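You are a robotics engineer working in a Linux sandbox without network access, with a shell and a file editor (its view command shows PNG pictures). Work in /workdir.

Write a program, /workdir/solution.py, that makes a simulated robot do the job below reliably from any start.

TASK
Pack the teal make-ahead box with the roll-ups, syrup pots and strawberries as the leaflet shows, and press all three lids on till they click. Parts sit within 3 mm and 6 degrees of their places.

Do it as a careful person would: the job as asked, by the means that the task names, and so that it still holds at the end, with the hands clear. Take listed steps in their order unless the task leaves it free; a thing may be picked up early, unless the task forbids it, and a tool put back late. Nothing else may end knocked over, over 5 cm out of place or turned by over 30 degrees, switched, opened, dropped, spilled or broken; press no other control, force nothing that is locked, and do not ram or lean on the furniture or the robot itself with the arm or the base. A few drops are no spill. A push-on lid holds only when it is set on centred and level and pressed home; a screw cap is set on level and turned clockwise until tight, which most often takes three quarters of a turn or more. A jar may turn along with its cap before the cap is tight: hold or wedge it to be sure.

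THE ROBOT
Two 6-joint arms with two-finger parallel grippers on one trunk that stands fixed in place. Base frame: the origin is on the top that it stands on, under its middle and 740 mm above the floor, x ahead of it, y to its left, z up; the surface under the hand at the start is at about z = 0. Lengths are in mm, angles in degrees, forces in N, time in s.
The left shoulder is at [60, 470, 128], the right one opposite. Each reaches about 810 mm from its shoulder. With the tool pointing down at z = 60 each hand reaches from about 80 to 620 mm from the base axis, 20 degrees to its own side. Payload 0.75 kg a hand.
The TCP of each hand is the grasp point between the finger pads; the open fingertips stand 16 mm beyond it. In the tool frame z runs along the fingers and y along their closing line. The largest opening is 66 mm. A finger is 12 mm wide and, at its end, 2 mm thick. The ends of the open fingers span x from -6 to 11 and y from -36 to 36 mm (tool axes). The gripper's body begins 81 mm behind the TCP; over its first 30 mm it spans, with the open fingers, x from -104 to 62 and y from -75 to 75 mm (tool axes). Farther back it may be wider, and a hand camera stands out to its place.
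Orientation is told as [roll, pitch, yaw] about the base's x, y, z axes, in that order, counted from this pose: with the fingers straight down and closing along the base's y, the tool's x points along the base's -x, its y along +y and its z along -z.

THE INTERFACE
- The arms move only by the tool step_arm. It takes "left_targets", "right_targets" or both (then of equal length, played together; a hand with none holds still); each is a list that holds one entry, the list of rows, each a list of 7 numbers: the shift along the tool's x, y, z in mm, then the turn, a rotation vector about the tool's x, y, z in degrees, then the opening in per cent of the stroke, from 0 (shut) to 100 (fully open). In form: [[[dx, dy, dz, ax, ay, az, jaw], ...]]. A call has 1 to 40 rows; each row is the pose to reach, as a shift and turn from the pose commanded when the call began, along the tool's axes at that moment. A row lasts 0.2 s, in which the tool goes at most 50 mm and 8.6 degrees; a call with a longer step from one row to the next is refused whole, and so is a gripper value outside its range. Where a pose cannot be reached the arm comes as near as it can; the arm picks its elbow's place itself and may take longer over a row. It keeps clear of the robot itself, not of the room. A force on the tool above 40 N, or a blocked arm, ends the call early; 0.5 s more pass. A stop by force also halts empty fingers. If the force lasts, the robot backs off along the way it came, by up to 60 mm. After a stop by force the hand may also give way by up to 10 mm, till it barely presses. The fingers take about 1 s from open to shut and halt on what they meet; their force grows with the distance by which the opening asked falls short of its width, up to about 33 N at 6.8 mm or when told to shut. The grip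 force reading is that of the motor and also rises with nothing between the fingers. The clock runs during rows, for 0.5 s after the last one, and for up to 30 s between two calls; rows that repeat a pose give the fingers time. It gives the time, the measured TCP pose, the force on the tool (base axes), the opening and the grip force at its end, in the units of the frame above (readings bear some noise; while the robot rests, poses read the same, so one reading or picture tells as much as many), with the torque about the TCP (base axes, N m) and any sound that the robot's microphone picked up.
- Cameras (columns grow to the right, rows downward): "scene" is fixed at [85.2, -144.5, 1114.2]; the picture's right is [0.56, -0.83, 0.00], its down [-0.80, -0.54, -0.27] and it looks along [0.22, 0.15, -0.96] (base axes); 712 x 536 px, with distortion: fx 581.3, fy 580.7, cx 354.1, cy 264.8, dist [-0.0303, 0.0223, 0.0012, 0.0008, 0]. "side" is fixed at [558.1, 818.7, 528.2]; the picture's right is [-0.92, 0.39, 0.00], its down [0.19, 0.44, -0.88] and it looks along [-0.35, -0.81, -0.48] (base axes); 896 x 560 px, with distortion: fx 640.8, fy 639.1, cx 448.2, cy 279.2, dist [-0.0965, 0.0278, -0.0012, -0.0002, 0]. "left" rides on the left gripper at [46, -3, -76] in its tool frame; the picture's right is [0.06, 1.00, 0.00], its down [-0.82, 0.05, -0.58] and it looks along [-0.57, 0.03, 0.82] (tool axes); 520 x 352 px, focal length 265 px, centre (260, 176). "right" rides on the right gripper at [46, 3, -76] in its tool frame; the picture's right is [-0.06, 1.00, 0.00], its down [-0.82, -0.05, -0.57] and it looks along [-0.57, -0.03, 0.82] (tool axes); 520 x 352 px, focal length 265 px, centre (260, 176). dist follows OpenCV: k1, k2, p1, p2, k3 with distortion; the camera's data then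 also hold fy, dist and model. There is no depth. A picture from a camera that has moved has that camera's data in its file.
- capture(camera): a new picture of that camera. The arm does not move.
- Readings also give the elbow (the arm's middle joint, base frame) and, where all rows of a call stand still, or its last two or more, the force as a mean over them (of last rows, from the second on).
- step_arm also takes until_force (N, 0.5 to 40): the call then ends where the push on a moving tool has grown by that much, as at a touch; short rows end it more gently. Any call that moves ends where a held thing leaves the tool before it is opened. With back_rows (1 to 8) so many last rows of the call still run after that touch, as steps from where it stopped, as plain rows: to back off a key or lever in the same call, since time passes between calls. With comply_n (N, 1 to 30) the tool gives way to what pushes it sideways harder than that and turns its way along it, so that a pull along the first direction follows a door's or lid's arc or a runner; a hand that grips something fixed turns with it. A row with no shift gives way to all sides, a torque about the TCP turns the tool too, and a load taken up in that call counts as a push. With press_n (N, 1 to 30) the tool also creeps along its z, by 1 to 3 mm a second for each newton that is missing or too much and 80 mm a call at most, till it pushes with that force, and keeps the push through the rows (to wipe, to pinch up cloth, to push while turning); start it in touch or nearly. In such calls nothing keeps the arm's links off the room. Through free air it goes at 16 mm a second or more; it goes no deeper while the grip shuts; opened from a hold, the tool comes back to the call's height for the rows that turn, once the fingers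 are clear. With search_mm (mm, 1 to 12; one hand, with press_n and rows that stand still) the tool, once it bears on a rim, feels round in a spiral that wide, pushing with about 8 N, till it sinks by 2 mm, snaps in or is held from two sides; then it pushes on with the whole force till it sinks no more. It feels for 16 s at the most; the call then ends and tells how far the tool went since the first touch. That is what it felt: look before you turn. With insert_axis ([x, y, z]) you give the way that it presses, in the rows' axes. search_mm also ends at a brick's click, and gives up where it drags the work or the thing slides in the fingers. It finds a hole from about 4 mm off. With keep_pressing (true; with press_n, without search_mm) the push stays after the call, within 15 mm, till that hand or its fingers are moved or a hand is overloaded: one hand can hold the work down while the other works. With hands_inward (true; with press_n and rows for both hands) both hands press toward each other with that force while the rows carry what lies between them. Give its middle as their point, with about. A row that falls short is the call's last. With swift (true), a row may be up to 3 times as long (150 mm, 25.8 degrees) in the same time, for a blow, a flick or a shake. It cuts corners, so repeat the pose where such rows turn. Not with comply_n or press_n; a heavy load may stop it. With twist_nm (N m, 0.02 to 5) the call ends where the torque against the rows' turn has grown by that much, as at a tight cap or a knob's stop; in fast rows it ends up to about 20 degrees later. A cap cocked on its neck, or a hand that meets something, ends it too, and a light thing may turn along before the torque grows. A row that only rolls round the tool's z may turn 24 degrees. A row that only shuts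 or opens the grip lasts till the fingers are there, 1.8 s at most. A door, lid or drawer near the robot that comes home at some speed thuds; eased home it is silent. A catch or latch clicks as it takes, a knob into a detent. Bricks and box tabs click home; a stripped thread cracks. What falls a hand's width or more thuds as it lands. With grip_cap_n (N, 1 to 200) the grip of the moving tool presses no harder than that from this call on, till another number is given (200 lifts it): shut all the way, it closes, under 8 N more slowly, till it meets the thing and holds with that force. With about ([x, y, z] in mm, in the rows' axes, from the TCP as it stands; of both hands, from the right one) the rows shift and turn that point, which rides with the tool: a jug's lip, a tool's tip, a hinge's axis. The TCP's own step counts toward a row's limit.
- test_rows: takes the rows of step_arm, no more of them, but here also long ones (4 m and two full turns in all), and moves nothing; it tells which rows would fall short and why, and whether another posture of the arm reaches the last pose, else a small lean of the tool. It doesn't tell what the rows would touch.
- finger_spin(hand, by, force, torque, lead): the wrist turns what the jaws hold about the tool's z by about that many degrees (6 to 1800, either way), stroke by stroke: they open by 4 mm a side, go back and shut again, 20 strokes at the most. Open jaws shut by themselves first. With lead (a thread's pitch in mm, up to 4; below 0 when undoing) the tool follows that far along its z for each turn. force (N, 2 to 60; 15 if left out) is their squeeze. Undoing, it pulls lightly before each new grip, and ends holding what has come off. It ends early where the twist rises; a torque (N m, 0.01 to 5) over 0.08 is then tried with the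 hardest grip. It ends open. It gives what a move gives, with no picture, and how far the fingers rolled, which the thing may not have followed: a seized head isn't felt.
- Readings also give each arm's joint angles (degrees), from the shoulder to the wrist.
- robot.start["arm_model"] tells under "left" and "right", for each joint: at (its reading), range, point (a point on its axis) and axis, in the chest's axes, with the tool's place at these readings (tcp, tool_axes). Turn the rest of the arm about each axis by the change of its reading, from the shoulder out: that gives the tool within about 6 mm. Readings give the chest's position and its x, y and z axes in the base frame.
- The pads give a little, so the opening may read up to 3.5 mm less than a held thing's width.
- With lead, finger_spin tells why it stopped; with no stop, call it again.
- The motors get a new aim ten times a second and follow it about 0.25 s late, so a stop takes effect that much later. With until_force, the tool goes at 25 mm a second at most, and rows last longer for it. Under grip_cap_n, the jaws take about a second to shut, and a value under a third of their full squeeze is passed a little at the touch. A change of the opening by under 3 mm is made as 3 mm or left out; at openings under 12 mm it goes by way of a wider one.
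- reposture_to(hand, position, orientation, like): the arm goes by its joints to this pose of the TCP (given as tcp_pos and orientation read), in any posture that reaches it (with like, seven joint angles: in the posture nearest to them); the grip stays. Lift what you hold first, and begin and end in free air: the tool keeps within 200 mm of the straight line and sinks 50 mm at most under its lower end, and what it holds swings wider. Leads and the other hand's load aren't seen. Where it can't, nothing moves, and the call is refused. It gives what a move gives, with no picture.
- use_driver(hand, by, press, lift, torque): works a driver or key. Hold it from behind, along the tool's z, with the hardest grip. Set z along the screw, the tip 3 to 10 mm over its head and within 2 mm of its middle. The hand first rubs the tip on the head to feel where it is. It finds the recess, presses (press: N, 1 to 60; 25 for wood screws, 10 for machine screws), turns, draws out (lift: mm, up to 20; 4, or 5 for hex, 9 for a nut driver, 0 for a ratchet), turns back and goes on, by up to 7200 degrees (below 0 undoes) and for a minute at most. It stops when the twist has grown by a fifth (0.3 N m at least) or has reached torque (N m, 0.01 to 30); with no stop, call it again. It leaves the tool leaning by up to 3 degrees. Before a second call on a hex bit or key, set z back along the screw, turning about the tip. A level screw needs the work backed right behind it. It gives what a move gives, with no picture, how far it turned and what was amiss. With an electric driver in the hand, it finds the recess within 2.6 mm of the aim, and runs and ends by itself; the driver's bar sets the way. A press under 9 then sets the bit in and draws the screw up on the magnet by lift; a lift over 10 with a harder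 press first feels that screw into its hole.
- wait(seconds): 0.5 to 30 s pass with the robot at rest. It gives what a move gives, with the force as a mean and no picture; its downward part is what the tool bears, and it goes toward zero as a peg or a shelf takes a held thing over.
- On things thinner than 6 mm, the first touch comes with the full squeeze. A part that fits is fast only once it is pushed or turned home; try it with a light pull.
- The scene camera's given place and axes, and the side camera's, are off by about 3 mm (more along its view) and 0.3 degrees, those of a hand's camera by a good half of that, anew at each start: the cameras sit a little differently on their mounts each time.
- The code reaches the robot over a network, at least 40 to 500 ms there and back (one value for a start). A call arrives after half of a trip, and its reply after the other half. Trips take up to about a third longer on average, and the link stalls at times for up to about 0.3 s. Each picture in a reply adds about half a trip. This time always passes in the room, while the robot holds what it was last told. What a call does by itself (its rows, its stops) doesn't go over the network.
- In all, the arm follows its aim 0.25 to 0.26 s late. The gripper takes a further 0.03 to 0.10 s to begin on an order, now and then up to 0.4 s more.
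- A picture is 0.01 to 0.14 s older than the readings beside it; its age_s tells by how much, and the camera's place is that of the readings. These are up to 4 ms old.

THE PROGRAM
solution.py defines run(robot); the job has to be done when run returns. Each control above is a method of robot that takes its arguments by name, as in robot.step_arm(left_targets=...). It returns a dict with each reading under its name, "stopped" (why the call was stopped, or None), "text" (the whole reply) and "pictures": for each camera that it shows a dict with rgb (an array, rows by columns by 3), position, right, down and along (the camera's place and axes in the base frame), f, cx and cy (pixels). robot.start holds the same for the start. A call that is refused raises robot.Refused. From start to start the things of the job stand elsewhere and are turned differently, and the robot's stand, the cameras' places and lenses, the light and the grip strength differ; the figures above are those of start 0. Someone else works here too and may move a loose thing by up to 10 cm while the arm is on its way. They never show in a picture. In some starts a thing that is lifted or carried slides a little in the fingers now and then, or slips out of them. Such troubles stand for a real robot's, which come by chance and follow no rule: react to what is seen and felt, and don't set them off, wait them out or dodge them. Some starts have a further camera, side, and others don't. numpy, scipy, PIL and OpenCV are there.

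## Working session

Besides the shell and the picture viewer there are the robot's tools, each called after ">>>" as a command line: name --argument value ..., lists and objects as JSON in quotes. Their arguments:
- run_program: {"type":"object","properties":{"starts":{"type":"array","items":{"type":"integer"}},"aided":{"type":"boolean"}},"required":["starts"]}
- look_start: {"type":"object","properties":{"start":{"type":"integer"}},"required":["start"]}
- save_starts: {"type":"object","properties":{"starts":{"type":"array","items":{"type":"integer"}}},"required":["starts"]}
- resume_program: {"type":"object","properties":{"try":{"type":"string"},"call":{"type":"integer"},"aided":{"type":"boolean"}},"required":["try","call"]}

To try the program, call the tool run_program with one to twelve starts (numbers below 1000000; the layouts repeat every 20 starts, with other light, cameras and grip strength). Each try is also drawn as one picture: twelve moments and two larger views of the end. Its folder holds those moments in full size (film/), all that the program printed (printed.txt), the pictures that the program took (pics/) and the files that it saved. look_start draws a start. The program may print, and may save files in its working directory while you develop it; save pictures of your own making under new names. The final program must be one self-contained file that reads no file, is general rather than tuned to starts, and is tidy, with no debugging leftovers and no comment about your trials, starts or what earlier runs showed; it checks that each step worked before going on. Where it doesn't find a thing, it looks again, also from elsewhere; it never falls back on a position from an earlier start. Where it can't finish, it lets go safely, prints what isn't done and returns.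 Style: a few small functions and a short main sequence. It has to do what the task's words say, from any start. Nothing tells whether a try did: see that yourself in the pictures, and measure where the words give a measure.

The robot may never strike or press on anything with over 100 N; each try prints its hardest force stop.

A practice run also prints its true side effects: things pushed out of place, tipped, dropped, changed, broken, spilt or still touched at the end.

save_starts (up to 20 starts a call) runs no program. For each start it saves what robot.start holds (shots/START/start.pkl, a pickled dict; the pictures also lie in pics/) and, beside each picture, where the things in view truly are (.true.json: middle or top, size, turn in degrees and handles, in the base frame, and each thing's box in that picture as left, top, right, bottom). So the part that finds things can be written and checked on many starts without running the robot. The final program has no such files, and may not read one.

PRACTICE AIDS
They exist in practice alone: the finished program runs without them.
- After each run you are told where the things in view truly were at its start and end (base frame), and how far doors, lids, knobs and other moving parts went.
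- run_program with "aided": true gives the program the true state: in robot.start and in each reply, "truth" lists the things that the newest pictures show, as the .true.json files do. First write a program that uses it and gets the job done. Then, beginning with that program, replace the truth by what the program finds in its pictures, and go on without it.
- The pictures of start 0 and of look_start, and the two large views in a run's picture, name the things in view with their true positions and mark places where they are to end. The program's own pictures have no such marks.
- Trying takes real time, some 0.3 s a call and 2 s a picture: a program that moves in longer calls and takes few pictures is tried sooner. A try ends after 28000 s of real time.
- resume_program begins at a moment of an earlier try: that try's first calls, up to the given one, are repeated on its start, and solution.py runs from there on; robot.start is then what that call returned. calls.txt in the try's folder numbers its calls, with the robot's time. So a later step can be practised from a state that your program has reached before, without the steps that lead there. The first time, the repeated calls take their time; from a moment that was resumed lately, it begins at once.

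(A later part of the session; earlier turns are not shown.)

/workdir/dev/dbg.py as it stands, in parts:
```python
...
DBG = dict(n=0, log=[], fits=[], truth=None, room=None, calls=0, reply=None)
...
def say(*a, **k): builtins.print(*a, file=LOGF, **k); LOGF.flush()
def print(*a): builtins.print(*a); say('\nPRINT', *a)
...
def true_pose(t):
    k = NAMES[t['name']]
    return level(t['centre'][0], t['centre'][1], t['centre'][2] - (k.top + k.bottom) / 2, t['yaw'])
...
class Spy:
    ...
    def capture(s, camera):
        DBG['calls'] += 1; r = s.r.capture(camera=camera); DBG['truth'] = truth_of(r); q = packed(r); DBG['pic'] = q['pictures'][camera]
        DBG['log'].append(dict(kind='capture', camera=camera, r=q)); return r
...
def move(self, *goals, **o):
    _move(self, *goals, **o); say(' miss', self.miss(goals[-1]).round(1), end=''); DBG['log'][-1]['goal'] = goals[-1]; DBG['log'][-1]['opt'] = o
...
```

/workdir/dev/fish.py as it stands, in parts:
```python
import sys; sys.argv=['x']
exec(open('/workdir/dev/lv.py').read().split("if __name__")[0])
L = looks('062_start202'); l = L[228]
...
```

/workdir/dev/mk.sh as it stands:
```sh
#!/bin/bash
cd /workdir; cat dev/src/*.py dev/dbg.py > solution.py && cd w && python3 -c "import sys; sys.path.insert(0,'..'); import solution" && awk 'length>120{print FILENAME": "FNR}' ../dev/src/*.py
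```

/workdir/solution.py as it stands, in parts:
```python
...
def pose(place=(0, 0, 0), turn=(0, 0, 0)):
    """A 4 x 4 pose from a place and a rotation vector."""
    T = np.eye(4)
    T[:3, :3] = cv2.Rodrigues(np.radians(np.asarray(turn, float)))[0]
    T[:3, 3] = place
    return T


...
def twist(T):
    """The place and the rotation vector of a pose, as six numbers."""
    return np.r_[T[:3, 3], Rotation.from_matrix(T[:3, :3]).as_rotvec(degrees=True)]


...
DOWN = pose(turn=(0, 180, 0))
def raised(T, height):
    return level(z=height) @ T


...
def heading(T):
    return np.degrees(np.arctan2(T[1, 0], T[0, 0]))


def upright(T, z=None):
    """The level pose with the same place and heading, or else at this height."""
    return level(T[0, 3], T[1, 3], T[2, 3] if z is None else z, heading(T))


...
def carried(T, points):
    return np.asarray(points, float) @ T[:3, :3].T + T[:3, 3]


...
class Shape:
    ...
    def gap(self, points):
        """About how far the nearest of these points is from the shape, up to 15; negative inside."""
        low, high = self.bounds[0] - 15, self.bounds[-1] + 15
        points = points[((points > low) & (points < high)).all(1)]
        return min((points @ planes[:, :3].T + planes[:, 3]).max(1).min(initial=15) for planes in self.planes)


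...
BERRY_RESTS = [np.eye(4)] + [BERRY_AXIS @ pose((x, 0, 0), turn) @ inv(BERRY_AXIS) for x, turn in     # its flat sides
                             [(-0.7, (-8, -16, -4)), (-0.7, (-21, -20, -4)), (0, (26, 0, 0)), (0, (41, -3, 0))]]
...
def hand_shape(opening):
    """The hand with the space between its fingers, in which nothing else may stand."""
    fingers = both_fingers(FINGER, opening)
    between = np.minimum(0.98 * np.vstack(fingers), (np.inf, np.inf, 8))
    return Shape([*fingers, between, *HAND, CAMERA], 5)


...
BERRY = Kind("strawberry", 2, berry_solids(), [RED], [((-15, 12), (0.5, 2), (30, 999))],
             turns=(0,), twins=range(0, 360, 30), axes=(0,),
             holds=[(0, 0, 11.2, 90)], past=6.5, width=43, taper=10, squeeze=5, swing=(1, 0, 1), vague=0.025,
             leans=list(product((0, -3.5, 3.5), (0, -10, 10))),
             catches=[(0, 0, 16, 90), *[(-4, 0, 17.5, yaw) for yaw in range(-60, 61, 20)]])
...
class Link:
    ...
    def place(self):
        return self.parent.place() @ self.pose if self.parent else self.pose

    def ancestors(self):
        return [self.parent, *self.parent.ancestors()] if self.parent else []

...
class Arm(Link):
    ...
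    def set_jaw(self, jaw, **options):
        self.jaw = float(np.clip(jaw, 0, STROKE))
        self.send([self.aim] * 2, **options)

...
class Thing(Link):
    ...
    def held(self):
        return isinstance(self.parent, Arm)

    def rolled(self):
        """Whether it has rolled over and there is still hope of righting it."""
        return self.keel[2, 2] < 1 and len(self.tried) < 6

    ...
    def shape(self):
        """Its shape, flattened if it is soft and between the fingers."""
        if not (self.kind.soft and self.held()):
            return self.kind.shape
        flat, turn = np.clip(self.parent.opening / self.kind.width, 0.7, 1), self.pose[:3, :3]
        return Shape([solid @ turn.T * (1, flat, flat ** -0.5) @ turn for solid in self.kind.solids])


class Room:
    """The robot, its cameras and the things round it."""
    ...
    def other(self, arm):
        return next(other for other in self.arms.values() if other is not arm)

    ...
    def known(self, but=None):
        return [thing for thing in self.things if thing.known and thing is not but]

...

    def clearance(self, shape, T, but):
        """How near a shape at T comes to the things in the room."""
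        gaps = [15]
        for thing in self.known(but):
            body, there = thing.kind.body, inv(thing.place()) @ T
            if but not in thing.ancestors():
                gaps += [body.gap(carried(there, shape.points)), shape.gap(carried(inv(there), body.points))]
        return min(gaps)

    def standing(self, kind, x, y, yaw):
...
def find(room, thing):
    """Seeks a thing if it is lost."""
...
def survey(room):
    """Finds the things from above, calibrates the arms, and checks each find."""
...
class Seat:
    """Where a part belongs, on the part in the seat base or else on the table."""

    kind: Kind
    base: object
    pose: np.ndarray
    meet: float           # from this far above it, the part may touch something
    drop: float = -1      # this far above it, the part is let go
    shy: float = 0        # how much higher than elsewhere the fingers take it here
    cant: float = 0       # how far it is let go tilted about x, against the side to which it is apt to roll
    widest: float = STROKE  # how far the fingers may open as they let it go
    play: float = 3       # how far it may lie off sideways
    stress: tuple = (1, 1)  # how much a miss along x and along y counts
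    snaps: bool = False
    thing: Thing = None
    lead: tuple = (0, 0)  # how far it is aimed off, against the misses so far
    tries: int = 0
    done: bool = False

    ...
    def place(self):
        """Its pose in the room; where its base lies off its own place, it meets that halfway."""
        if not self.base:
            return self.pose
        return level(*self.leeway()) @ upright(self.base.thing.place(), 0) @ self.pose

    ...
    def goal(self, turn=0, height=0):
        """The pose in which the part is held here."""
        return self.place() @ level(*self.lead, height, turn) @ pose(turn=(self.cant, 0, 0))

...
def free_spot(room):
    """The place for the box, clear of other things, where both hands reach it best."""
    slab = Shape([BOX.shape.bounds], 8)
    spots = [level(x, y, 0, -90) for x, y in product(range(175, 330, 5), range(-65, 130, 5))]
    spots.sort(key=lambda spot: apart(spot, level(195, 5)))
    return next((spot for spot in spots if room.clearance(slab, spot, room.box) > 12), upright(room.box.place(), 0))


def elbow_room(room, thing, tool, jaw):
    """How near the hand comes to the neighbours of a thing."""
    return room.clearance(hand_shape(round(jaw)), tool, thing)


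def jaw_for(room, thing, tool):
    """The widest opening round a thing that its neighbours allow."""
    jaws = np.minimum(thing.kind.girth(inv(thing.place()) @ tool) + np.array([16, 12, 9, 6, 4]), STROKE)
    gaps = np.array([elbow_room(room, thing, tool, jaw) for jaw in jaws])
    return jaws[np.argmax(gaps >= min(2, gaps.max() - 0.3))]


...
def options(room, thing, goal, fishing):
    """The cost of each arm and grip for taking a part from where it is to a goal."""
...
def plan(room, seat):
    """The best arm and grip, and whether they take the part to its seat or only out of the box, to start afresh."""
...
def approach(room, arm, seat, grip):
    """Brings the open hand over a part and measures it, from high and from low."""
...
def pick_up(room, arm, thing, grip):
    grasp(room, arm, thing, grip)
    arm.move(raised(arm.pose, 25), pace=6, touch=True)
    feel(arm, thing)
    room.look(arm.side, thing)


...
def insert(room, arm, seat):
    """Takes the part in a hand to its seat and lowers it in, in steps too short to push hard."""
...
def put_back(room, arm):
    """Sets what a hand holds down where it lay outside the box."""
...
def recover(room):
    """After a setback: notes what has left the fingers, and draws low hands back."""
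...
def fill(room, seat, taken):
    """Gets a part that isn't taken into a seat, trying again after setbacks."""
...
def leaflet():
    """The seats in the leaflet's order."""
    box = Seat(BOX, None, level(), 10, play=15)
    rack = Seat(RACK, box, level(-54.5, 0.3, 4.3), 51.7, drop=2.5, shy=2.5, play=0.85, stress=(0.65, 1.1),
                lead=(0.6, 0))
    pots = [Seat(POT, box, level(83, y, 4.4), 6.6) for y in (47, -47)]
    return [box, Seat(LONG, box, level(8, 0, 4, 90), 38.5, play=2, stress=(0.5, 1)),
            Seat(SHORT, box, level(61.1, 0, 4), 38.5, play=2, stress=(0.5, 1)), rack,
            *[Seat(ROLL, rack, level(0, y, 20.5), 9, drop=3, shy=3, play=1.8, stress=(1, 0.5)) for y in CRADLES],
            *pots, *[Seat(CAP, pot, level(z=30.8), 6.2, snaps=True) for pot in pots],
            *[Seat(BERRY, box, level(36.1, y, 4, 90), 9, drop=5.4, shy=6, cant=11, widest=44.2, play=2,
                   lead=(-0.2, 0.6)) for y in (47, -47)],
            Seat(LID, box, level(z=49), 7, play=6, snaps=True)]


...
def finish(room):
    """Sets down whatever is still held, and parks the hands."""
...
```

```bash
cd /workdir && for f in exp_rel exp_rel2 exp_rel3; do echo "== $f"; cat dev/$f.py; done; cat dev/relsum.py; grep -l "^RES\|^REL" runs/0*/trace.txt | head -40
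```

```text
== exp_rel


VAR = dict(step=None)
_open_up = open_up
def open_up(arm, jaw):
    if VAR['step']:
        arm.set_jaw(arm.opening + VAR['step']); VAR['o'] = arm.opening
        arm.move(arm.pose @ pose((0, 0, -13)), pace=4, touch=True)
    else:
        _open_up(arm, jaw)


_measure2 = Room.measure
Room.measure = lambda self, shot, thing, slacks=(): None if getattr(thing, 'fake', 0) else _measure2(self, shot, thing, slacks)


def true_berry(thing):
    c = [t for t in DBG['truth'] or [] if t['name'] == 'garnish strawberry']
    return min(c, key=lambda t: norm(t['centre'] - thing.place()[:3, 3]))


def undo(room, seat, home):
    """truth-based righting on the tray"""
    b = seat.thing; sign = -1
    for k in range(5):
        find(room, b); arm, grip, _ = plan(room, seat)
        grip = min([level(*BERRY.holds[0]) @ level(yaw=s) @ DOWN @ pose((-PAD[0], 0, BERRY.past - PAD[2])) for s in (0, 180)], key=lambda g: abs(joint_angles(arm.side, upright(b.place()) @ g)[5]))
        if k == 0 and any(t['name'] == 'garnish strawberry' and norm(t['centre'] - b.place()[:3, 3]) < 30 for t in DBG['truth']) and true_berry(b)['tilt'] < 4: return True
        approach(room, arm, seat, grip); t = true_berry(b)
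        if t['tilt'] < 4: return True
        if t['tilt'] > 50: return False
        if abs(t['tilt'] - 29) < 2: phi = 29
        else: phi = sign * t['tilt']
        P = level(*b.place()[:3, 3], t['yaw'])
        pick = P @ pose((0, 0, 8)) @ pose(turn=(-phi / 2, 0, 0)) @ pose((0, 0, -8)) @ grip
        arm.set_jaw(56); arm.move(backed(pick, 40), pace=10); arm.move(pick, pace=5); arm.settle(pick)
        arm.set_jaw(0, grip_cap_n=5); rel = inv(P) @ arm.pose
        arm.move(raised(arm.pose, 8), pace=4, touch=True)
        goal = home @ pose((0, 0, 16)) @ pose(turn=(phi, 0, 0)) @ pose((0, 0, -15))
        arm.move(raised(goal @ rel, 7), pace=4); arm.move(goal @ rel, pace=2, touch=True)
        arm.set_jaw(47); b.rest(home, BERRY.doubt(2, .5, .5)); arm.move(backed(arm.pose, 80), pace=8)
        room.look(arm.side, b); t2 = true_berry(b); say('\nUNDO', t['tilt'], phi, t2['tilt'])
        if t2['tilt'] > t['tilt'] + 5: sign = -sign
    return False


def run(robot):
    import random
    try:
        robot = Spy(robot); room = Room(robot); seats = leaflet(); survey(room); seats[0].pose = free_spot(room)
        fill(room, seats[0], []); fakes = []
        for seat in seats:
            if seat.kind in (LONG, SHORT, POT, CAP):
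                f = Thing(room.belief, seat.kind); f.restart(seat.base.pose @ seat.pose if seat.kind is CAP else seat.pose, np.zeros((6, 6)), room.box); f.fake = True; fakes.append(f)
        room.things += fakes
        def faking(on):
            for f in fakes: f.known = on
        S = [s for s in seats if s.kind is BERRY]; B = [t for t in room.things if t.kind is BERRY]
        for s, b in zip(S, B): s.thing = b; s.home = upright(b.place()); s.y = s.pose[1, 3]
        rnd = random.Random(int(robot.start['left_tcp_pos'][0] * 1000)); t0 = time.time(); n = 0; start = DBG['calls']
        trials = TRIALS(); rnd.shuffle(trials)
        while trials and S and DBG['calls'] - start < LIMIT:
            DBG['log'].clear(); n += 1; seat = S[n % len(S)]; b = seat.thing
            try:
                VAR['step'] = None; faking(False); BERRY.holds = [(0, 0, 11.2, 90)]
                if b.held(): put_back(room, b.parent)
                find(room, room.box); find(room, b)
                if b.parent:
                    arm = room.arms['left']; grips = [level(-4, 0, 14.5, s) @ DOWN @ pose((-PAD[0], 0, 4 - PAD[2])) for s in (0, 180)]
                    grip = min(grips, key=lambda g: max(arm.strain(upright(b.place()) @ g), arm.strain(seat.home @ g)))
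                    room.other(arm).park(); arm.jaw = STROKE; arm.travel(above(b, grip, 80)); insist(b, room.look(arm.side, room.box, b)[b] is not False)
                    pick_up(room, arm, b, grip); b.origin = raised(seat.home, 0.5); put_back(room, arm); room.look(arm.side, b)
                else: room.look('left', b)
                if not undo(room, seat, seat.home): S.remove(seat); print('gave up on a berry'); continue
                up, drop, step, lean = v = trials.pop(); faking(True)
                BERRY.holds = [(0, 0, 11.2 + up, 90)]; seat.drop = drop; seat.pose = level(36.1, seat.y, 4, 90) @ pose(turn=(lean, 0, 0)); seat.tries = 0
                arm, grip, _ = plan(room, seat); approach(room, arm, seat, grip); pick_up(room, arm, b, grip)
                VAR['step'] = step; insert(room, arm, seat); VAR['step'] = None
                room.look(arm.side, room.box, b); t = true_berry(b)
                box = [true_pose(x) for x in DBG['truth'] if x['name'] == 'make-ahead box'][0]; T = inv(box) @ true_pose(t)
                say('\nRES', *v, arm.side, round(seat.y), 'true %.1f %.1f %.0f tilt %s' % (T[0, 3] - 36.1, T[1, 3] - seat.y, heading(T) - 90, t['tilt']))
            except Setback as e:
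                say('\nSetback', e); VAR['step'] = None; recover(room)
        finish(room)
    except Exception: print(traceback.format_exc())
== exp_rel2


VAR = dict(step=None)
_measure2 = Room.measure
Room.measure = lambda self, shot, thing, slacks=(): None if getattr(thing, 'fake', 0) else _measure2(self, shot, thing, slacks)


def true_berry(thing):
    c = [t for t in DBG['truth'] or [] if t['name'] == 'garnish strawberry']
    return min(c, key=lambda t: norm(t['centre'] - thing.place()[:3, 3]))


def undo(room, seat, home):
    """truth-based righting on the tray"""
    b = seat.thing; sign = -1
    for k in range(5):
        find(room, b); arm, grip, _ = plan(room, seat)
        grip = min([level(*BERRY.holds[0]) @ level(yaw=s) @ DOWN @ pose((-PAD[0], 0, BERRY.past - PAD[2])) for s in (0, 180)], key=lambda g: abs(joint_angles(arm.side, upright(b.place()) @ g)[5]))
        if k == 0 and any(t['name'] == 'garnish strawberry' and norm(t['centre'] - b.place()[:3, 3]) < 30 for t in DBG['truth']) and true_berry(b)['tilt'] < 4: return True
        approach(room, arm, seat, grip); t = true_berry(b)
        if t['tilt'] < 4: return True
        if t['tilt'] > 50: return False
        if abs(t['tilt'] - 29) < 2: phi = 29
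        else: phi = sign * t['tilt']
        P = level(*b.place()[:3, 3], t['yaw'])
        pick = P @ pose((0, 0, 8)) @ pose(turn=(-phi / 2, 0, 0)) @ pose((0, 0, -8)) @ grip
        arm.set_jaw(56); arm.move(backed(pick, 40), pace=10); arm.move(pick, pace=5); arm.settle(pick)
        arm.set_jaw(0, grip_cap_n=5); rel = inv(P) @ arm.pose
        arm.move(raised(arm.pose, 8), pace=4, touch=True)
        goal = home @ pose((0, 0, 16)) @ pose(turn=(phi, 0, 0)) @ pose((0, 0, -15))
        arm.move(raised(goal @ rel, 7), pace=4); arm.move(goal @ rel, pace=2, touch=True)
        arm.set_jaw(47); b.rest(home, BERRY.doubt(2, .5, .5)); arm.move(backed(arm.pose, 80), pace=8)
        room.look(arm.side, b); t2 = true_berry(b); say('\nUNDO', t['tilt'], phi, t2['tilt'])
        if t2['tilt'] > t['tilt'] + 5: sign = -sign
    return False


def run(robot):
    import random
    try:
        robot = Spy(robot); room = Room(robot); seats = leaflet(); survey(room); seats[0].pose = free_spot(room)
        fill(room, seats[0], []); fakes = []
        for seat in seats:
            if seat.kind in (LONG, SHORT, POT, CAP):
                f = Thing(room.belief, seat.kind); f.restart(seat.base.pose @ seat.pose if seat.kind is CAP else seat.pose, np.zeros((6, 6)), room.box); f.fake = True; fakes.append(f)
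        room.things += fakes
        def faking(on):
            for f in fakes: f.known = on
        S = [s for s in seats if s.kind is BERRY]; B = [t for t in room.things if t.kind is BERRY]
        for s, b in zip(S, B): s.thing = b; s.home = upright(b.place()); s.y = s.pose[1, 3]
        rnd = random.Random(int(robot.start['left_tcp_pos'][0] * 1000)); t0 = time.time(); n = 0; start = DBG['calls']
        trials = TRIALS(); rnd.shuffle(trials)
        while trials and S and DBG['calls'] - start < LIMIT:
            DBG['log'].clear(); n += 1; seat = S[n % len(S)]; b = seat.thing
            try:
                VAR['step'] = None; faking(False); BERRY.holds = [(0, 0, 11.2, 90)]
                if b.held(): put_back(room, b.parent)
                find(room, room.box); find(room, b)
                if b.parent:
                    arm = room.arms['left']; grips = [level(-4, 0, 14.5, s) @ DOWN @ pose((-PAD[0], 0, 4 - PAD[2])) for s in (0, 180)]
                    grip = min(grips, key=lambda g: max(arm.strain(upright(b.place()) @ g), arm.strain(seat.home @ g)))
                    room.other(arm).park(); arm.jaw = STROKE; arm.travel(above(b, grip, 80)); insist(b, room.look(arm.side, room.box, b)[b] is not False)
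                    pick_up(room, arm, b, grip); b.origin = raised(seat.home, 0.5); put_back(room, arm); room.look(arm.side, b)
                else: room.look('left', b)
                if not undo(room, seat, seat.home): S.remove(seat); print('gave up on a berry'); continue
                drop, hop = trials.pop(); faking(True); off = np.array([rnd.choice((-2.5, 2.5)), rnd.uniform(-1, 1)]) * (rnd.random() < .5)
                seat.drop = drop; seat.pose = level(36.1 + off[0], seat.y + off[1], 4, 90); seat.tries = 0; VAR['hop'] = hop
                arm, grip, _ = plan(room, seat); approach(room, arm, seat, grip); pick_up(room, arm, b, grip)
                insert(room, arm, seat)
                for what in (drop, 'hop%s' % hop):
                    used = arm; arm, grip, _ = plan(room, seat); approach(room, arm, seat, grip); t = true_berry(b)
                    box = [true_pose(x) for x in DBG['truth'] if x['name'] == 'make-ahead box'][0]; T = inv(box) @ true_pose(t)
                    say('\nRES', 0, what, 44, 0, used.side, round(seat.y), 'true %.1f %.1f %.0f tilt %s' % (*(T - seat.pose)[:2, 3], heading(T) - 90, t['tilt']))
                    if t['tilt'] > 7 or what != drop: break
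                    seat.pose = level(36.1, seat.y, 4, 90); shift(room, arm, seat, grip)
            except Setback as e:
                say('\nSetback', e); VAR['step'] = None; recover(room)
        finish(room)
    except Exception: print(traceback.format_exc())
== exp_rel3


VAR = dict(step=None)
_measure2 = Room.measure
Room.measure = lambda self, shot, thing, slacks=(): None if getattr(thing, 'fake', 0) else _measure2(self, shot, thing, slacks)


def true_berry(thing):
    c = [t for t in DBG['truth'] or [] if t['name'] == 'garnish strawberry']
    return min(c, key=lambda t: norm(t['centre'] - thing.place()[:3, 3]))


def undo(room, seat, home):
    """truth-based righting on the tray"""
    b = seat.thing; sign = 1
    for k in range(5):
        find(room, b); arm, grip, _ = plan(room, seat)
        grip = min([level(*BERRY.holds[0]) @ level(yaw=s) @ DOWN @ pose((-PAD[0], 0, BERRY.past - PAD[2])) for s in (0, 180)], key=lambda g: abs(joint_angles(arm.side, upright(b.place()) @ g)[5]))
        if k == 0 and any(t['name'] == 'garnish strawberry' and norm(t['centre'] - b.place()[:3, 3]) < 30 for t in DBG['truth']) and true_berry(b)['tilt'] < 4: return True
        approach(room, arm, seat, grip); t = true_berry(b)
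        if t['tilt'] < 4: return True
        if t['tilt'] > 50: return False
        if abs(t['tilt'] - 29) < 2: phi = 29
        else: phi = sign * t['tilt']
        P = level(*b.place()[:3, 3], t['yaw'])
        pick = P @ pose((0, 0, 8)) @ pose(turn=(-phi / 2, 0, 0)) @ pose((0, 0, -8)) @ grip
        arm.set_jaw(56); arm.move(backed(pick, 40), pace=10); arm.move(pick, pace=5); arm.settle(pick)
        arm.set_jaw(0, grip_cap_n=5); rel = inv(P) @ arm.pose
        arm.move(raised(arm.pose, 8), pace=4, touch=True)
        goal = home @ pose((0, 0, 16)) @ pose(turn=(phi, 0, 0)) @ pose((0, 0, -15))
        arm.move(raised(goal @ rel, 7), pace=4); arm.move(goal @ rel, pace=2, touch=True)
        arm.set_jaw(47); b.rest(home, BERRY.doubt(2, .5, .5)); arm.move(backed(arm.pose, 80), pace=8)
        room.look(arm.side, b); t2 = true_berry(b); say('\nUNDO', t['tilt'], phi, t2['tilt'])
        if t2['tilt'] > t['tilt'] + 5: sign = -sign
    return False


def run(robot):
    import random
    try:
        robot = Spy(robot); room = Room(robot); seats = leaflet(); survey(room); seats[0].pose = free_spot(room)
        fill(room, seats[0], []); fakes = []
        for seat in seats:
            if seat.kind in (LONG, SHORT, POT, CAP):
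                f = Thing(room.belief, seat.kind); f.restart(seat.base.pose @ seat.pose if seat.kind is CAP else seat.pose, np.zeros((6, 6)), room.box); f.fake = True; fakes.append(f)
        room.things += fakes
        def faking(on):
            for f in fakes: f.known = on
        S = [s for s in seats if s.kind is BERRY]; B = [t for t in room.things if t.kind is BERRY]
        for s, b in zip(S, B): s.thing = b; s.home = upright(b.place()); s.y = s.pose[1, 3]
        rnd = random.Random(int(robot.start['left_tcp_pos'][0] * 1000)); t0 = time.time(); n = 0; start = DBG['calls']
        trials = TRIALS(); rnd.shuffle(trials)
        while trials and S and DBG['calls'] - start < LIMIT:
            DBG['log'].clear(); n += 1; seat = S[n % len(S)]; b = seat.thing
            try:
                VAR['step'] = None; faking(False); BERRY.holds = [(0, 0, 11.2, 90)]
                if b.held(): put_back(room, b.parent)
                find(room, room.box); find(room, b)
                if b.parent:
                    arm = room.arms['left']; grips = [level(-4, 0, 14.5, s) @ DOWN @ pose((-PAD[0], 0, 4 - PAD[2])) for s in (0, 180)]
                    grip = min(grips, key=lambda g: max(arm.strain(upright(b.place()) @ g), arm.strain(seat.home @ g)))
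                    room.other(arm).park(); arm.jaw = STROKE; arm.travel(above(b, grip, 80)); insist(b, room.look(arm.side, room.box, b)[b] is not False)
                    pick_up(room, arm, b, grip); b.origin = raised(seat.home, 0.5); put_back(room, arm); room.look(arm.side, b)
                else: room.look('left', b)
                if not undo(room, seat, seat.home): S.remove(seat); print('gave up on a berry'); continue
                cant, hop = trials.pop(); drop = 5.4; seat.cant = cant; faking(True); off = np.array([rnd.choice((-2.5, 2.5)), rnd.uniform(-1, 1)]) * (rnd.random() < .5)
                seat.drop = drop; seat.pose = level(36.1 + off[0], seat.y + off[1], 4, 90); seat.tries = 0; VAR['hop'] = hop
                arm, grip, _ = plan(room, seat); approach(room, arm, seat, grip); pick_up(room, arm, b, grip)
                insert(room, arm, seat)
                for what in ('ins%s' % cant, 'hop%s' % hop):
                    used = arm; arm, grip, _ = plan(room, seat); approach(room, arm, seat, grip); t = true_berry(b)
                    box = [true_pose(x) for x in DBG['truth'] if x['name'] == 'make-ahead box'][0]; T = inv(box) @ true_pose(t)
                    say('\nRES', 0, what, 44, 0, used.side, round(seat.y), 'true %.1f %.1f %.0f tilt %s' % (*(T - seat.pose)[:2, 3], heading(T) - 90, t['tilt']))
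                    if t['tilt'] > 7 or what.startswith('hop'): break
                    seat.cant = hop; seat.pose = level(36.1, seat.y, 4, 90); shift(room, arm, seat, grip)
            except Setback as e:
                say('\nSetback', e); VAR['step'] = None; recover(room)
        finish(room)
    except Exception: print(traceback.format_exc())
import sys,glob,re,collections
import numpy as np
R=[]
for pat in sys.argv[1:]:
  for f in sorted(glob.glob(f'/workdir/runs/{pat}*/trace.txt')):
    L=open(f).read().split('\n'); pend=None
    for i,l in enumerate(L):
        if l.startswith('-- let_go strawberry box'):
            held=[x for x in L[:i] if x.startswith('  #')][-1]
            g=lambda x:[float(v) for v in re.search(r'[lr] \(([-\d.]+) ([-\d.]+) ([-\d.]+) \|.*tilt ([\d.]+)\) o([\d.]+)',x).groups()]
            pend=g(held),g(L[i+1]),g(L[i+2]),re.search(r'#(\d+)',L[i+1]).group(1)
        if l.startswith('RES'):
            w=l.split(); R.append(dict(run=f.split('/')[-2],drop=w[2],step=w[3],lean=w[4],arm=w[5],y=w[6],dx=float(w[8]),dy=float(w[9]),yaw=float(w[10]),tilt=float(w[12]),z=pend[0][2],o0=pend[0][4],o1=pend[1][4],rise=pend[2][2]-pend[1][2],call=pend[3]))
def show(name,S):
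    if not S: return
    ok=[r for r in S if r['tilt']<8]
    print('%-26s n=%3d rolled %2d  off %2d  dx %.1f±%.1f dy %.1f±%.1f z %.1f'%(name,len(S),len(S)-len(ok),sum(np.hypot(r['dx'],r['dy'])>2.5 for r in ok),*[f([r[k] for r in ok]) for k in('dx','dy') for f in(np.mean,np.std)],np.mean([r['z'] for r in S])))
show('all',R)
for keys in (['drop'],['step'],['lean'],['y'],['arm'],['step','drop'],['step','lean']):
    for v in sorted({tuple(r[k] for k in keys) for r in R}): show(str(keys)+' '.join(v),[r for r in R if tuple(r[k] for k in keys)==v])
for r in R:
    if r['tilt']>=8: print(*r.values())
runs/052_start0/trace.txt
runs/052_start1/trace.txt
runs/052_start10/trace.txt
runs/052_start11/trace.txt
runs/052_start2/trace.txt
runs/052_start3/trace.txt
runs/052_start4/trace.txt
runs/052_start5/trace.txt
runs/052_start6/trace.txt
runs/052_start7/trace.txt
runs/052_start8/trace.txt
runs/052_start9/trace.txt
runs/053_start0/trace.txt
runs/053_start12/trace.txt
runs/053_start13/trace.txt
runs/053_start14/trace.txt
runs/053_start15/trace.txt
runs/053_start16/trace.txt
runs/053_start17/trace.txt
runs/053_start18/trace.txt
runs/053_start19/trace.txt
runs/053_start2/trace.txt
runs/053_start3/trace.txt
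runs/053_start7/trace.txt
runs/056_start0/trace.txt
runs/056_start13/trace.txt
runs/056_start16/trace.txt
runs/056_start3/trace.txt
runs/056_start4/trace.txt
runs/056_start5/trace.txt
runs/056_start6/trace.txt
runs/057_start0/trace.txt
runs/057_start13/trace.txt
runs/057_start3/trace.txt
runs/057_start4/trace.txt
runs/057_start5/trace.txt
runs/057_start6/trace.txt
runs/059_start181/trace.txt
runs/059_start182/trace.txt
runs/059_start183/trace.txt
```

```bash
cd /workdir && for r in 052 053 056 057; do echo == $r; python3 dev/relsum.py $r 2>&1 | grep -v "^0[5-6]" | cut -c1-130; done
```

```text
== 052
all                        n=159 rolled 20  off 15  dx -0.1±1.3 dy -0.0±1.0 z 27.1
['drop']2                  n= 47 rolled 10  off  6  dx 0.0±1.7 dy 0.2±1.0 z 25.1
['drop']3.6                n= 55 rolled  7  off  5  dx 0.2±1.2 dy -0.2±0.9 z 27.2
['drop']5.2                n= 57 rolled  3  off  4  dx -0.3±1.1 dy 0.0±1.1 z 28.8
['step']3.2                n= 77 rolled  5  off  3  dx -0.2±1.1 dy -0.3±0.9 z 27.1
['step']None               n= 82 rolled 15  off 12  dx 0.1±1.5 dy 0.3±1.1 z 27.2
['lean']-4                 n= 80 rolled 16  off  8  dx -0.1±1.3 dy -0.1±1.0 z 27.2
['lean']0                  n= 79 rolled  4  off  7  dx 0.0±1.3 dy 0.0±1.0 z 27.1
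['y']-47                   n= 83 rolled 11  off  9  dx -0.1±1.4 dy 0.3±1.0 z 26.9
['y']47                    n= 76 rolled  9  off  6  dx -0.0±1.3 dy -0.3±0.9 z 27.4
['arm']left                n=159 rolled 20  off 15  dx -0.1±1.3 dy -0.0±1.0 z 27.1
['step', 'drop']3.2 2      n= 25 rolled  5  off  2  dx -0.1±1.3 dy -0.1±0.8 z 25.2
['step', 'drop']3.2 3.6    n= 25 rolled  0  off  1  dx -0.2±1.0 dy -0.3±0.8 z 27.0
['step', 'drop']3.2 5.2    n= 27 rolled  0  off  0  dx -0.3±0.9 dy -0.3±0.9 z 28.9
['step', 'drop']None 2     n= 22 rolled  5  off  4  dx 0.1±2.0 dy 0.6±1.0 z 24.9
['step', 'drop']None 3.6   n= 30 rolled  7  off  4  dx 0.5±1.3 dy -0.0±1.1 z 27.3
['step', 'drop']None 5.2   n= 30 rolled  3  off  4  dx -0.3±1.1 dy 0.3±1.1 z 28.7
['step', 'lean']3.2 -4     n= 34 rolled  3  off  1  dx -0.3±1.2 dy -0.4±0.7 z 27.0
['step', 'lean']3.2 0      n= 43 rolled  2  off  2  dx -0.1±1.0 dy -0.1±1.0 z 27.2
['step', 'lean']None -4    n= 46 rolled 13  off  7  dx 0.0±1.4 dy 0.3±1.1 z 27.3
['step', 'lean']None 0     n= 36 rolled  2  off  5  dx 0.2±1.6 dy 0.2±1.0 z 27.0
== 053
all                        n=284 rolled 53  off 12  dx 0.1±1.2 dy 0.2±0.8 z 31.1
['drop']4.6                n= 77 rolled  8  off  4  dx 0.4±1.0 dy -0.0±0.7 z 27.9
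['drop']5.8                n= 73 rolled  4  off  4  dx 0.3±1.4 dy -0.1±0.8 z 29.1
['drop']hop2.5             n= 48 rolled 12  off  2  dx -0.3±1.0 dy 0.4±0.9 z 33.3
['drop']hop3.5             n= 45 rolled 18  off  1  dx -0.3±1.0 dy 0.6±0.7 z 33.8
['drop']hop4.8             n= 41 rolled 11  off  1  dx -0.5±0.8 dy 0.5±0.8 z 35.3
['step']44                 n=284 rolled 53  off 12  dx 0.1±1.2 dy 0.2±0.8 z 31.1
['lean']0                  n=284 rolled 53  off 12  dx 0.1±1.2 dy 0.2±0.8 z 31.1
['y']-47                   n=168 rolled 30  off  5  dx 0.1±1.0 dy 0.2±0.8 z 31.1
['y']47                    n=116 rolled 23  off  7  dx 0.0±1.4 dy 0.1±0.8 z 31.2
['arm']left                n=204 rolled 25  off  8  dx 0.3±1.1 dy 0.0±0.8 z 30.0
['arm']right               n= 80 rolled 28  off  4  dx -0.6±1.1 dy 0.6±0.8 z 34.0
['step', 'drop']44 4.6     n= 77 rolled  8  off  4  dx 0.4±1.0 dy -0.0±0.7 z 27.9
['step', 'drop']44 5.8     n= 73 rolled  4  off  4  dx 0.3±1.4 dy -0.1±0.8 z 29.1
['step', 'drop']44 hop2.5  n= 48 rolled 12  off  2  dx -0.3±1.0 dy 0.4±0.9 z 33.3
['step', 'drop']44 hop3.5  n= 45 rolled 18  off  1  dx -0.3±1.0 dy 0.6±0.7 z 33.8
['step', 'drop']44 hop4.8  n= 41 rolled 11  off  1  dx -0.5±0.8 dy 0.5±0.8 z 35.3
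['step', 'lean']44 0       n=284 rolled 53  off 12  dx 0.1±1.2 dy 0.2±0.8 z 31.1
== 056
all                        n=145 rolled 35  off 12  dx 0.4±1.2 dy 0.6±1.0 z 30.5
['drop']hop12              n= 23 rolled  2  off  6  dx -0.3±1.1 dy 1.4±1.0 z 33.0
['drop']hop4               n= 22 rolled 16  off  1  dx 0.1±1.3 dy 1.1±1.1 z 33.7
['drop']hop8               n= 20 rolled  6  off  1  dx -0.4±1.5 dy 0.7±0.8 z 32.9
['drop']ins10.5            n= 26 rolled  1  off  2  dx 0.6±1.1 dy 0.0±0.8 z 27.7
['drop']ins3.5             n= 28 rolled  6  off  1  dx 0.5±0.6 dy 0.2±0.9 z 28.9
['drop']ins7               n= 26 rolled  4  off  1  dx 1.1±0.9 dy 0.4±0.7 z 28.5
['step']44                 n=145 rolled 35  off 12  dx 0.4±1.2 dy 0.6±1.0 z 30.5
['lean']0                  n=145 rolled 35  off 12  dx 0.4±1.2 dy 0.6±1.0 z 30.5
['y']-47                   n= 84 rolled 19  off  7  dx 0.0±1.1 dy 0.7±1.0 z 30.7
['y']47                    n= 61 rolled 16  off  5  dx 0.8±1.1 dy 0.3±0.8 z 30.3
['arm']left                n= 85 rolled 15  off  4  dx 0.7±0.9 dy 0.2±0.8 z 28.8
['arm']right               n= 60 rolled 20  off  8  dx -0.3±1.3 dy 1.1±1.0 z 33.0
['step', 'drop']44 hop12   n= 23 rolled  2  off  6  dx -0.3±1.1 dy 1.4±1.0 z 33.0
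['step', 'drop']44 hop4    n= 22 rolled 16  off  1  dx 0.1±1.3 dy 1.1±1.1 z 33.7
['step', 'drop']44 hop8    n= 20 rolled  6  off  1  dx -0.4±1.5 dy 0.7±0.8 z 32.9
['step', 'drop']44 ins10.5 n= 26 rolled  1  off  2  dx 0.6±1.1 dy 0.0±0.8 z 27.7
['step', 'drop']44 ins3.5  n= 28 rolled  6  off  1  dx 0.5±0.6 dy 0.2±0.9 z 28.9
['step', 'drop']44 ins7    n= 26 rolled  4  off  1  dx 1.1±0.9 dy 0.4±0.7 z 28.5
['step', 'lean']44 0       n=145 rolled 35  off 12  dx 0.4±1.2 dy 0.6±1.0 z 30.5
== 057
all                        n= 96 rolled 18  off 17  dx 0.6±1.3 dy 0.9±1.1 z 30.1
['drop']hop12              n= 12 rolled  2  off  2  dx 0.4±1.1 dy 1.5±0.7 z 33.5
['drop']hop15              n= 13 rolled  0  off  2  dx -0.3±1.1 dy 1.4±0.7 z 32.8
['drop']hop18              n= 20 rolled 11  off  3  dx 0.4±0.9 dy 1.9±1.3 z 33.0
['drop']ins11              n= 17 rolled  0  off  3  dx 0.8±0.9 dy 0.4±1.3 z 28.0
['drop']ins14              n= 15 rolled  2  off  1  dx 1.0±0.9 dy 0.3±0.5 z 27.6
['drop']ins17              n= 19 rolled  3  off  6  dx 0.9±1.9 dy 0.5±1.0 z 27.0
['step']44                 n= 96 rolled 18  off 17  dx 0.6±1.3 dy 0.9±1.1 z 30.1
['lean']0                  n= 96 rolled 18  off 17  dx 0.6±1.3 dy 0.9±1.1 z 30.1
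['y']-47                   n= 37 rolled  8  off  8  dx -0.1±1.2 dy 1.2±1.2 z 29.9
['y']47                    n= 59 rolled 10  off  9  dx 1.0±1.2 dy 0.7±1.0 z 30.2
['arm']left                n= 52 rolled  5  off 10  dx 0.9±1.3 dy 0.5±1.1 z 27.6
['arm']right               n= 44 rolled 13  off  7  dx 0.1±1.1 dy 1.6±0.9 z 33.1
['step', 'drop']44 hop12   n= 12 rolled  2  off  2  dx 0.4±1.1 dy 1.5±0.7 z 33.5
['step', 'drop']44 hop15   n= 13 rolled  0  off  2  dx -0.3±1.1 dy 1.4±0.7 z 32.8
['step', 'drop']44 hop18   n= 20 rolled 11  off  3  dx 0.4±0.9 dy 1.9±1.3 z 33.0
['step', 'drop']44 ins11   n= 17 rolled  0  off  3  dx 0.8±0.9 dy 0.4±1.3 z 28.0
['step', 'drop']44 ins14   n= 15 rolled  2  off  1  dx 1.0±0.9 dy 0.3±0.5 z 27.6
['step', 'drop']44 ins17   n= 19 rolled  3  off  6  dx 0.9±1.9 dy 0.5±1.0 z 27.0
['step', 'lean']44 0       n= 96 rolled 18  off 17  dx 0.6±1.3 dy 0.9±1.1 z 30.1
```

```bash
cd /workdir && python3 - <<'E'
import sys; sys.path.insert(0,'/workdir/dev'); from ed import *
sub('f_', '''    def clearance(self, shape, T, but):
        """How near a shape at T comes to the things in the room."""
        gaps = [15]
        for thing in self.known(but):
            body, there = thing.kind.body, inv(thing.place()) @ T
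            if but not in thing.ancestors():
                gaps += [body.gap(carried(there, shape.points)), shape.gap(carried(inv(there), body.points))]
        return min(gaps)
''', '''    def gaps(self, shape, T, but):
        """How near a shape at T comes to each of the things in the room."""
        gaps = [15]
        for thing in self.known(but):
            body, there = thing.kind.body, inv(thing.place()) @ T
            if but not in thing.ancestors():
                gaps.append(min(body.gap(carried(there, shape.points)), shape.gap(carried(inv(there), body.points))))
        return np.array(gaps)
''')
sub('g_', '''    return next((spot for spot in spots if room.clearance(slab, spot, room.box) > 12), upright(room.box.place(), 0))''',
 '''    return next((spot for spot in spots if room.gaps(slab, spot, room.box).min() > 12), upright(room.box.place(), 0))''')
sub('g_', '''    return room.clearance(hand_shape(round(jaw)), tool, thing)
''', '''    return room.gaps(hand_shape(round(jaw)), tool, thing).min()
''')
sub('g_', '''    gaps = np.array([elbow_room(room, thing, tool, jaw) for jaw in jaws])
    return jaws[np.argmax(gaps >= min(2, gaps.max() - 0.3))]
''', '''    crowding = np.array([np.maximum(2 - room.gaps(hand_shape(round(jaw)), tool, thing), 0).sum() for jaw in jaws])
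    return jaws[np.argmax(crowding <= crowding.min() + 0.3)]
''')
sub('g_', '''    cant: float = 0       # how far it is let go tilted about x, against the side to which it is apt to roll
''', '''    cant: tuple = (0, 0)  # how far it is let go tilted about x and y, against the side to which it is apt to roll
''')
sub('g_', 'pose(turn=(self.cant, 0, 0))', 'pose(turn=(*self.cant, 0))')
sub('g_', 'cant=11,', 'cant=(11, 0),')
E
cat > dev/exp_pitch.py <<'E'


def true_berry(thing):
    c = [t for t in DBG['truth'] or [] if t['name'] == 'garnish strawberry' and norm(t['centre'] - carried(thing.place(), (0, 0, 16))) < 30]
    return min(c, key=lambda t: norm(t['centre'] - thing.place()[:3, 3])) if c else dict(tilt=-1)


VAR = dict(spy=None)
def open_up(arm, jaw):
    jaw = max(jaw, arm.opening + 3.2); b = VAR['spy']
    if b: DBG['room'].capture(arm.side); VAR['t'] = [true_berry(b)['tilt'], arm.opening]
    arm.set_jaw(jaw)
    if b: DBG['room'].capture(arm.side); VAR['t'] += [true_berry(b)['tilt']]
    low = arm.pose
    arm.move(low @ pose((0, 0, -13)), pace=4, touch=True)
    if b: DBG['room'].capture(arm.side); VAR['t'] += [true_berry(b)['tilt']]
    if arm.opening < arm.jaw - 1.2:
        if b: VAR['t'] += ['wedge']
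        arm.move(low, pace=3, touch=True)
        arm.set_jaw(0)
        arm.move(raised(low, 5), pace=3, touch=True)
        arm.set_jaw(jaw)
    return low


def run(robot):
    import random
    try:
        robot = Spy(robot); room, seats = Room(robot), leaflet(); DBG['room'] = room; survey(room); seats[0].pose = free_spot(room)
        for seat in seats[:3]: fill(room, seat, [other.thing for other in seats])
        BERRY.leans = list(product((0, -3.5, 3.5, -6.5, 6.5), (0, -5, 5, -10, 10)))
        S = [s for s in seats if s.kind is BERRY]; B = [t for t in room.things if t.kind is BERRY]
        for s, b in zip(S, B): s.thing = b
        rnd = random.Random(int(robot.start['left_tcp_pos'][0] * 1000)); start = DBG['calls']; n = 0; k = rnd.randrange(8); fails = 0
        while S and DBG['calls'] - start < 560:
            seat = S[n % len(S)]; b = seat.thing; seat.tries = b.tumbles = 0; DBG['log'].clear(); VAR['spy'] = None
            try:
                if b.held(): put_back(room, b.parent)
                find(room, room.box); find(room, b)
                if b.parent or b.rolled():
                    inbox = bool(b.parent); was = b.rolled()
                    _, arm, grip = min(options(room, b, b.origin @ inv(b.keel), True), key=lambda o: o[0])
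                    say('\nFISH', inbox, was, round(seat.pose[1, 3]), arm.side, twist(inv(DOWN) @ grip)[3:].round(), end='')
                    approach(room, arm, seat, grip); pick_up(room, arm, b, grip); put_back(room, arm)
                    say('\nFISHED', inbox, was, true_berry(b)['tilt'], b.rolled(), end=''); continue
                seat.cant = VARIANTS[(k + n // 2) % len(VARIANTS)]
                arm, grip, direct = plan(room, seat); approach(room, arm, seat, grip); t = true_berry(b)['tilt']
                if t > 7:
                    if t > 42: S.remove(seat); say('\nGAVEUP', t); continue
                    b.keel = BERRY_RESTS[int(np.argmin(abs(np.array((0, 18, 29, 25, 39)) - t)))]; b.tried = []; continue
                pick_up(room, arm, b, grip); VAR['spy'] = b; insert(room, arm, seat); n += 1; fails = 0
                t = true_berry(b); box = [true_pose(x) for x in DBG['truth'] if x['name'] == 'make-ahead box'][0]; T = inv(box) @ true_pose(t)
                say('\nRES', *seat.cant, arm.side, round(seat.pose[1, 3]), 'true %.1f %.1f %.0f tilt %s' % (*(T - seat.pose)[:2, 3], heading(T) - 90, t['tilt']), b.rolled(), VAR['t'], end='')
            except Setback as e:
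                say('\nSetback', e); VAR['spy'] = None; recover(room); fails += 1
                if fails > 7: S.remove(seat); fails = 0; say('\nGAVEUP')
        VAR['spy'] = None; finish(room)
    except Exception: print(traceback.format_exc())
E
dev/mk.sh && (echo; echo "VARIANTS = [(5, 0), (5, 5)]"; cat dev/exp_pitch.py) >> solution.py && cd w && python3 -c "import sys; sys.path.insert(0,'..'); import solution"; grep -n "clearance" /workdir/dev/src/*.py /workdir/dev/dbg.py
```

```text
(no output)
```

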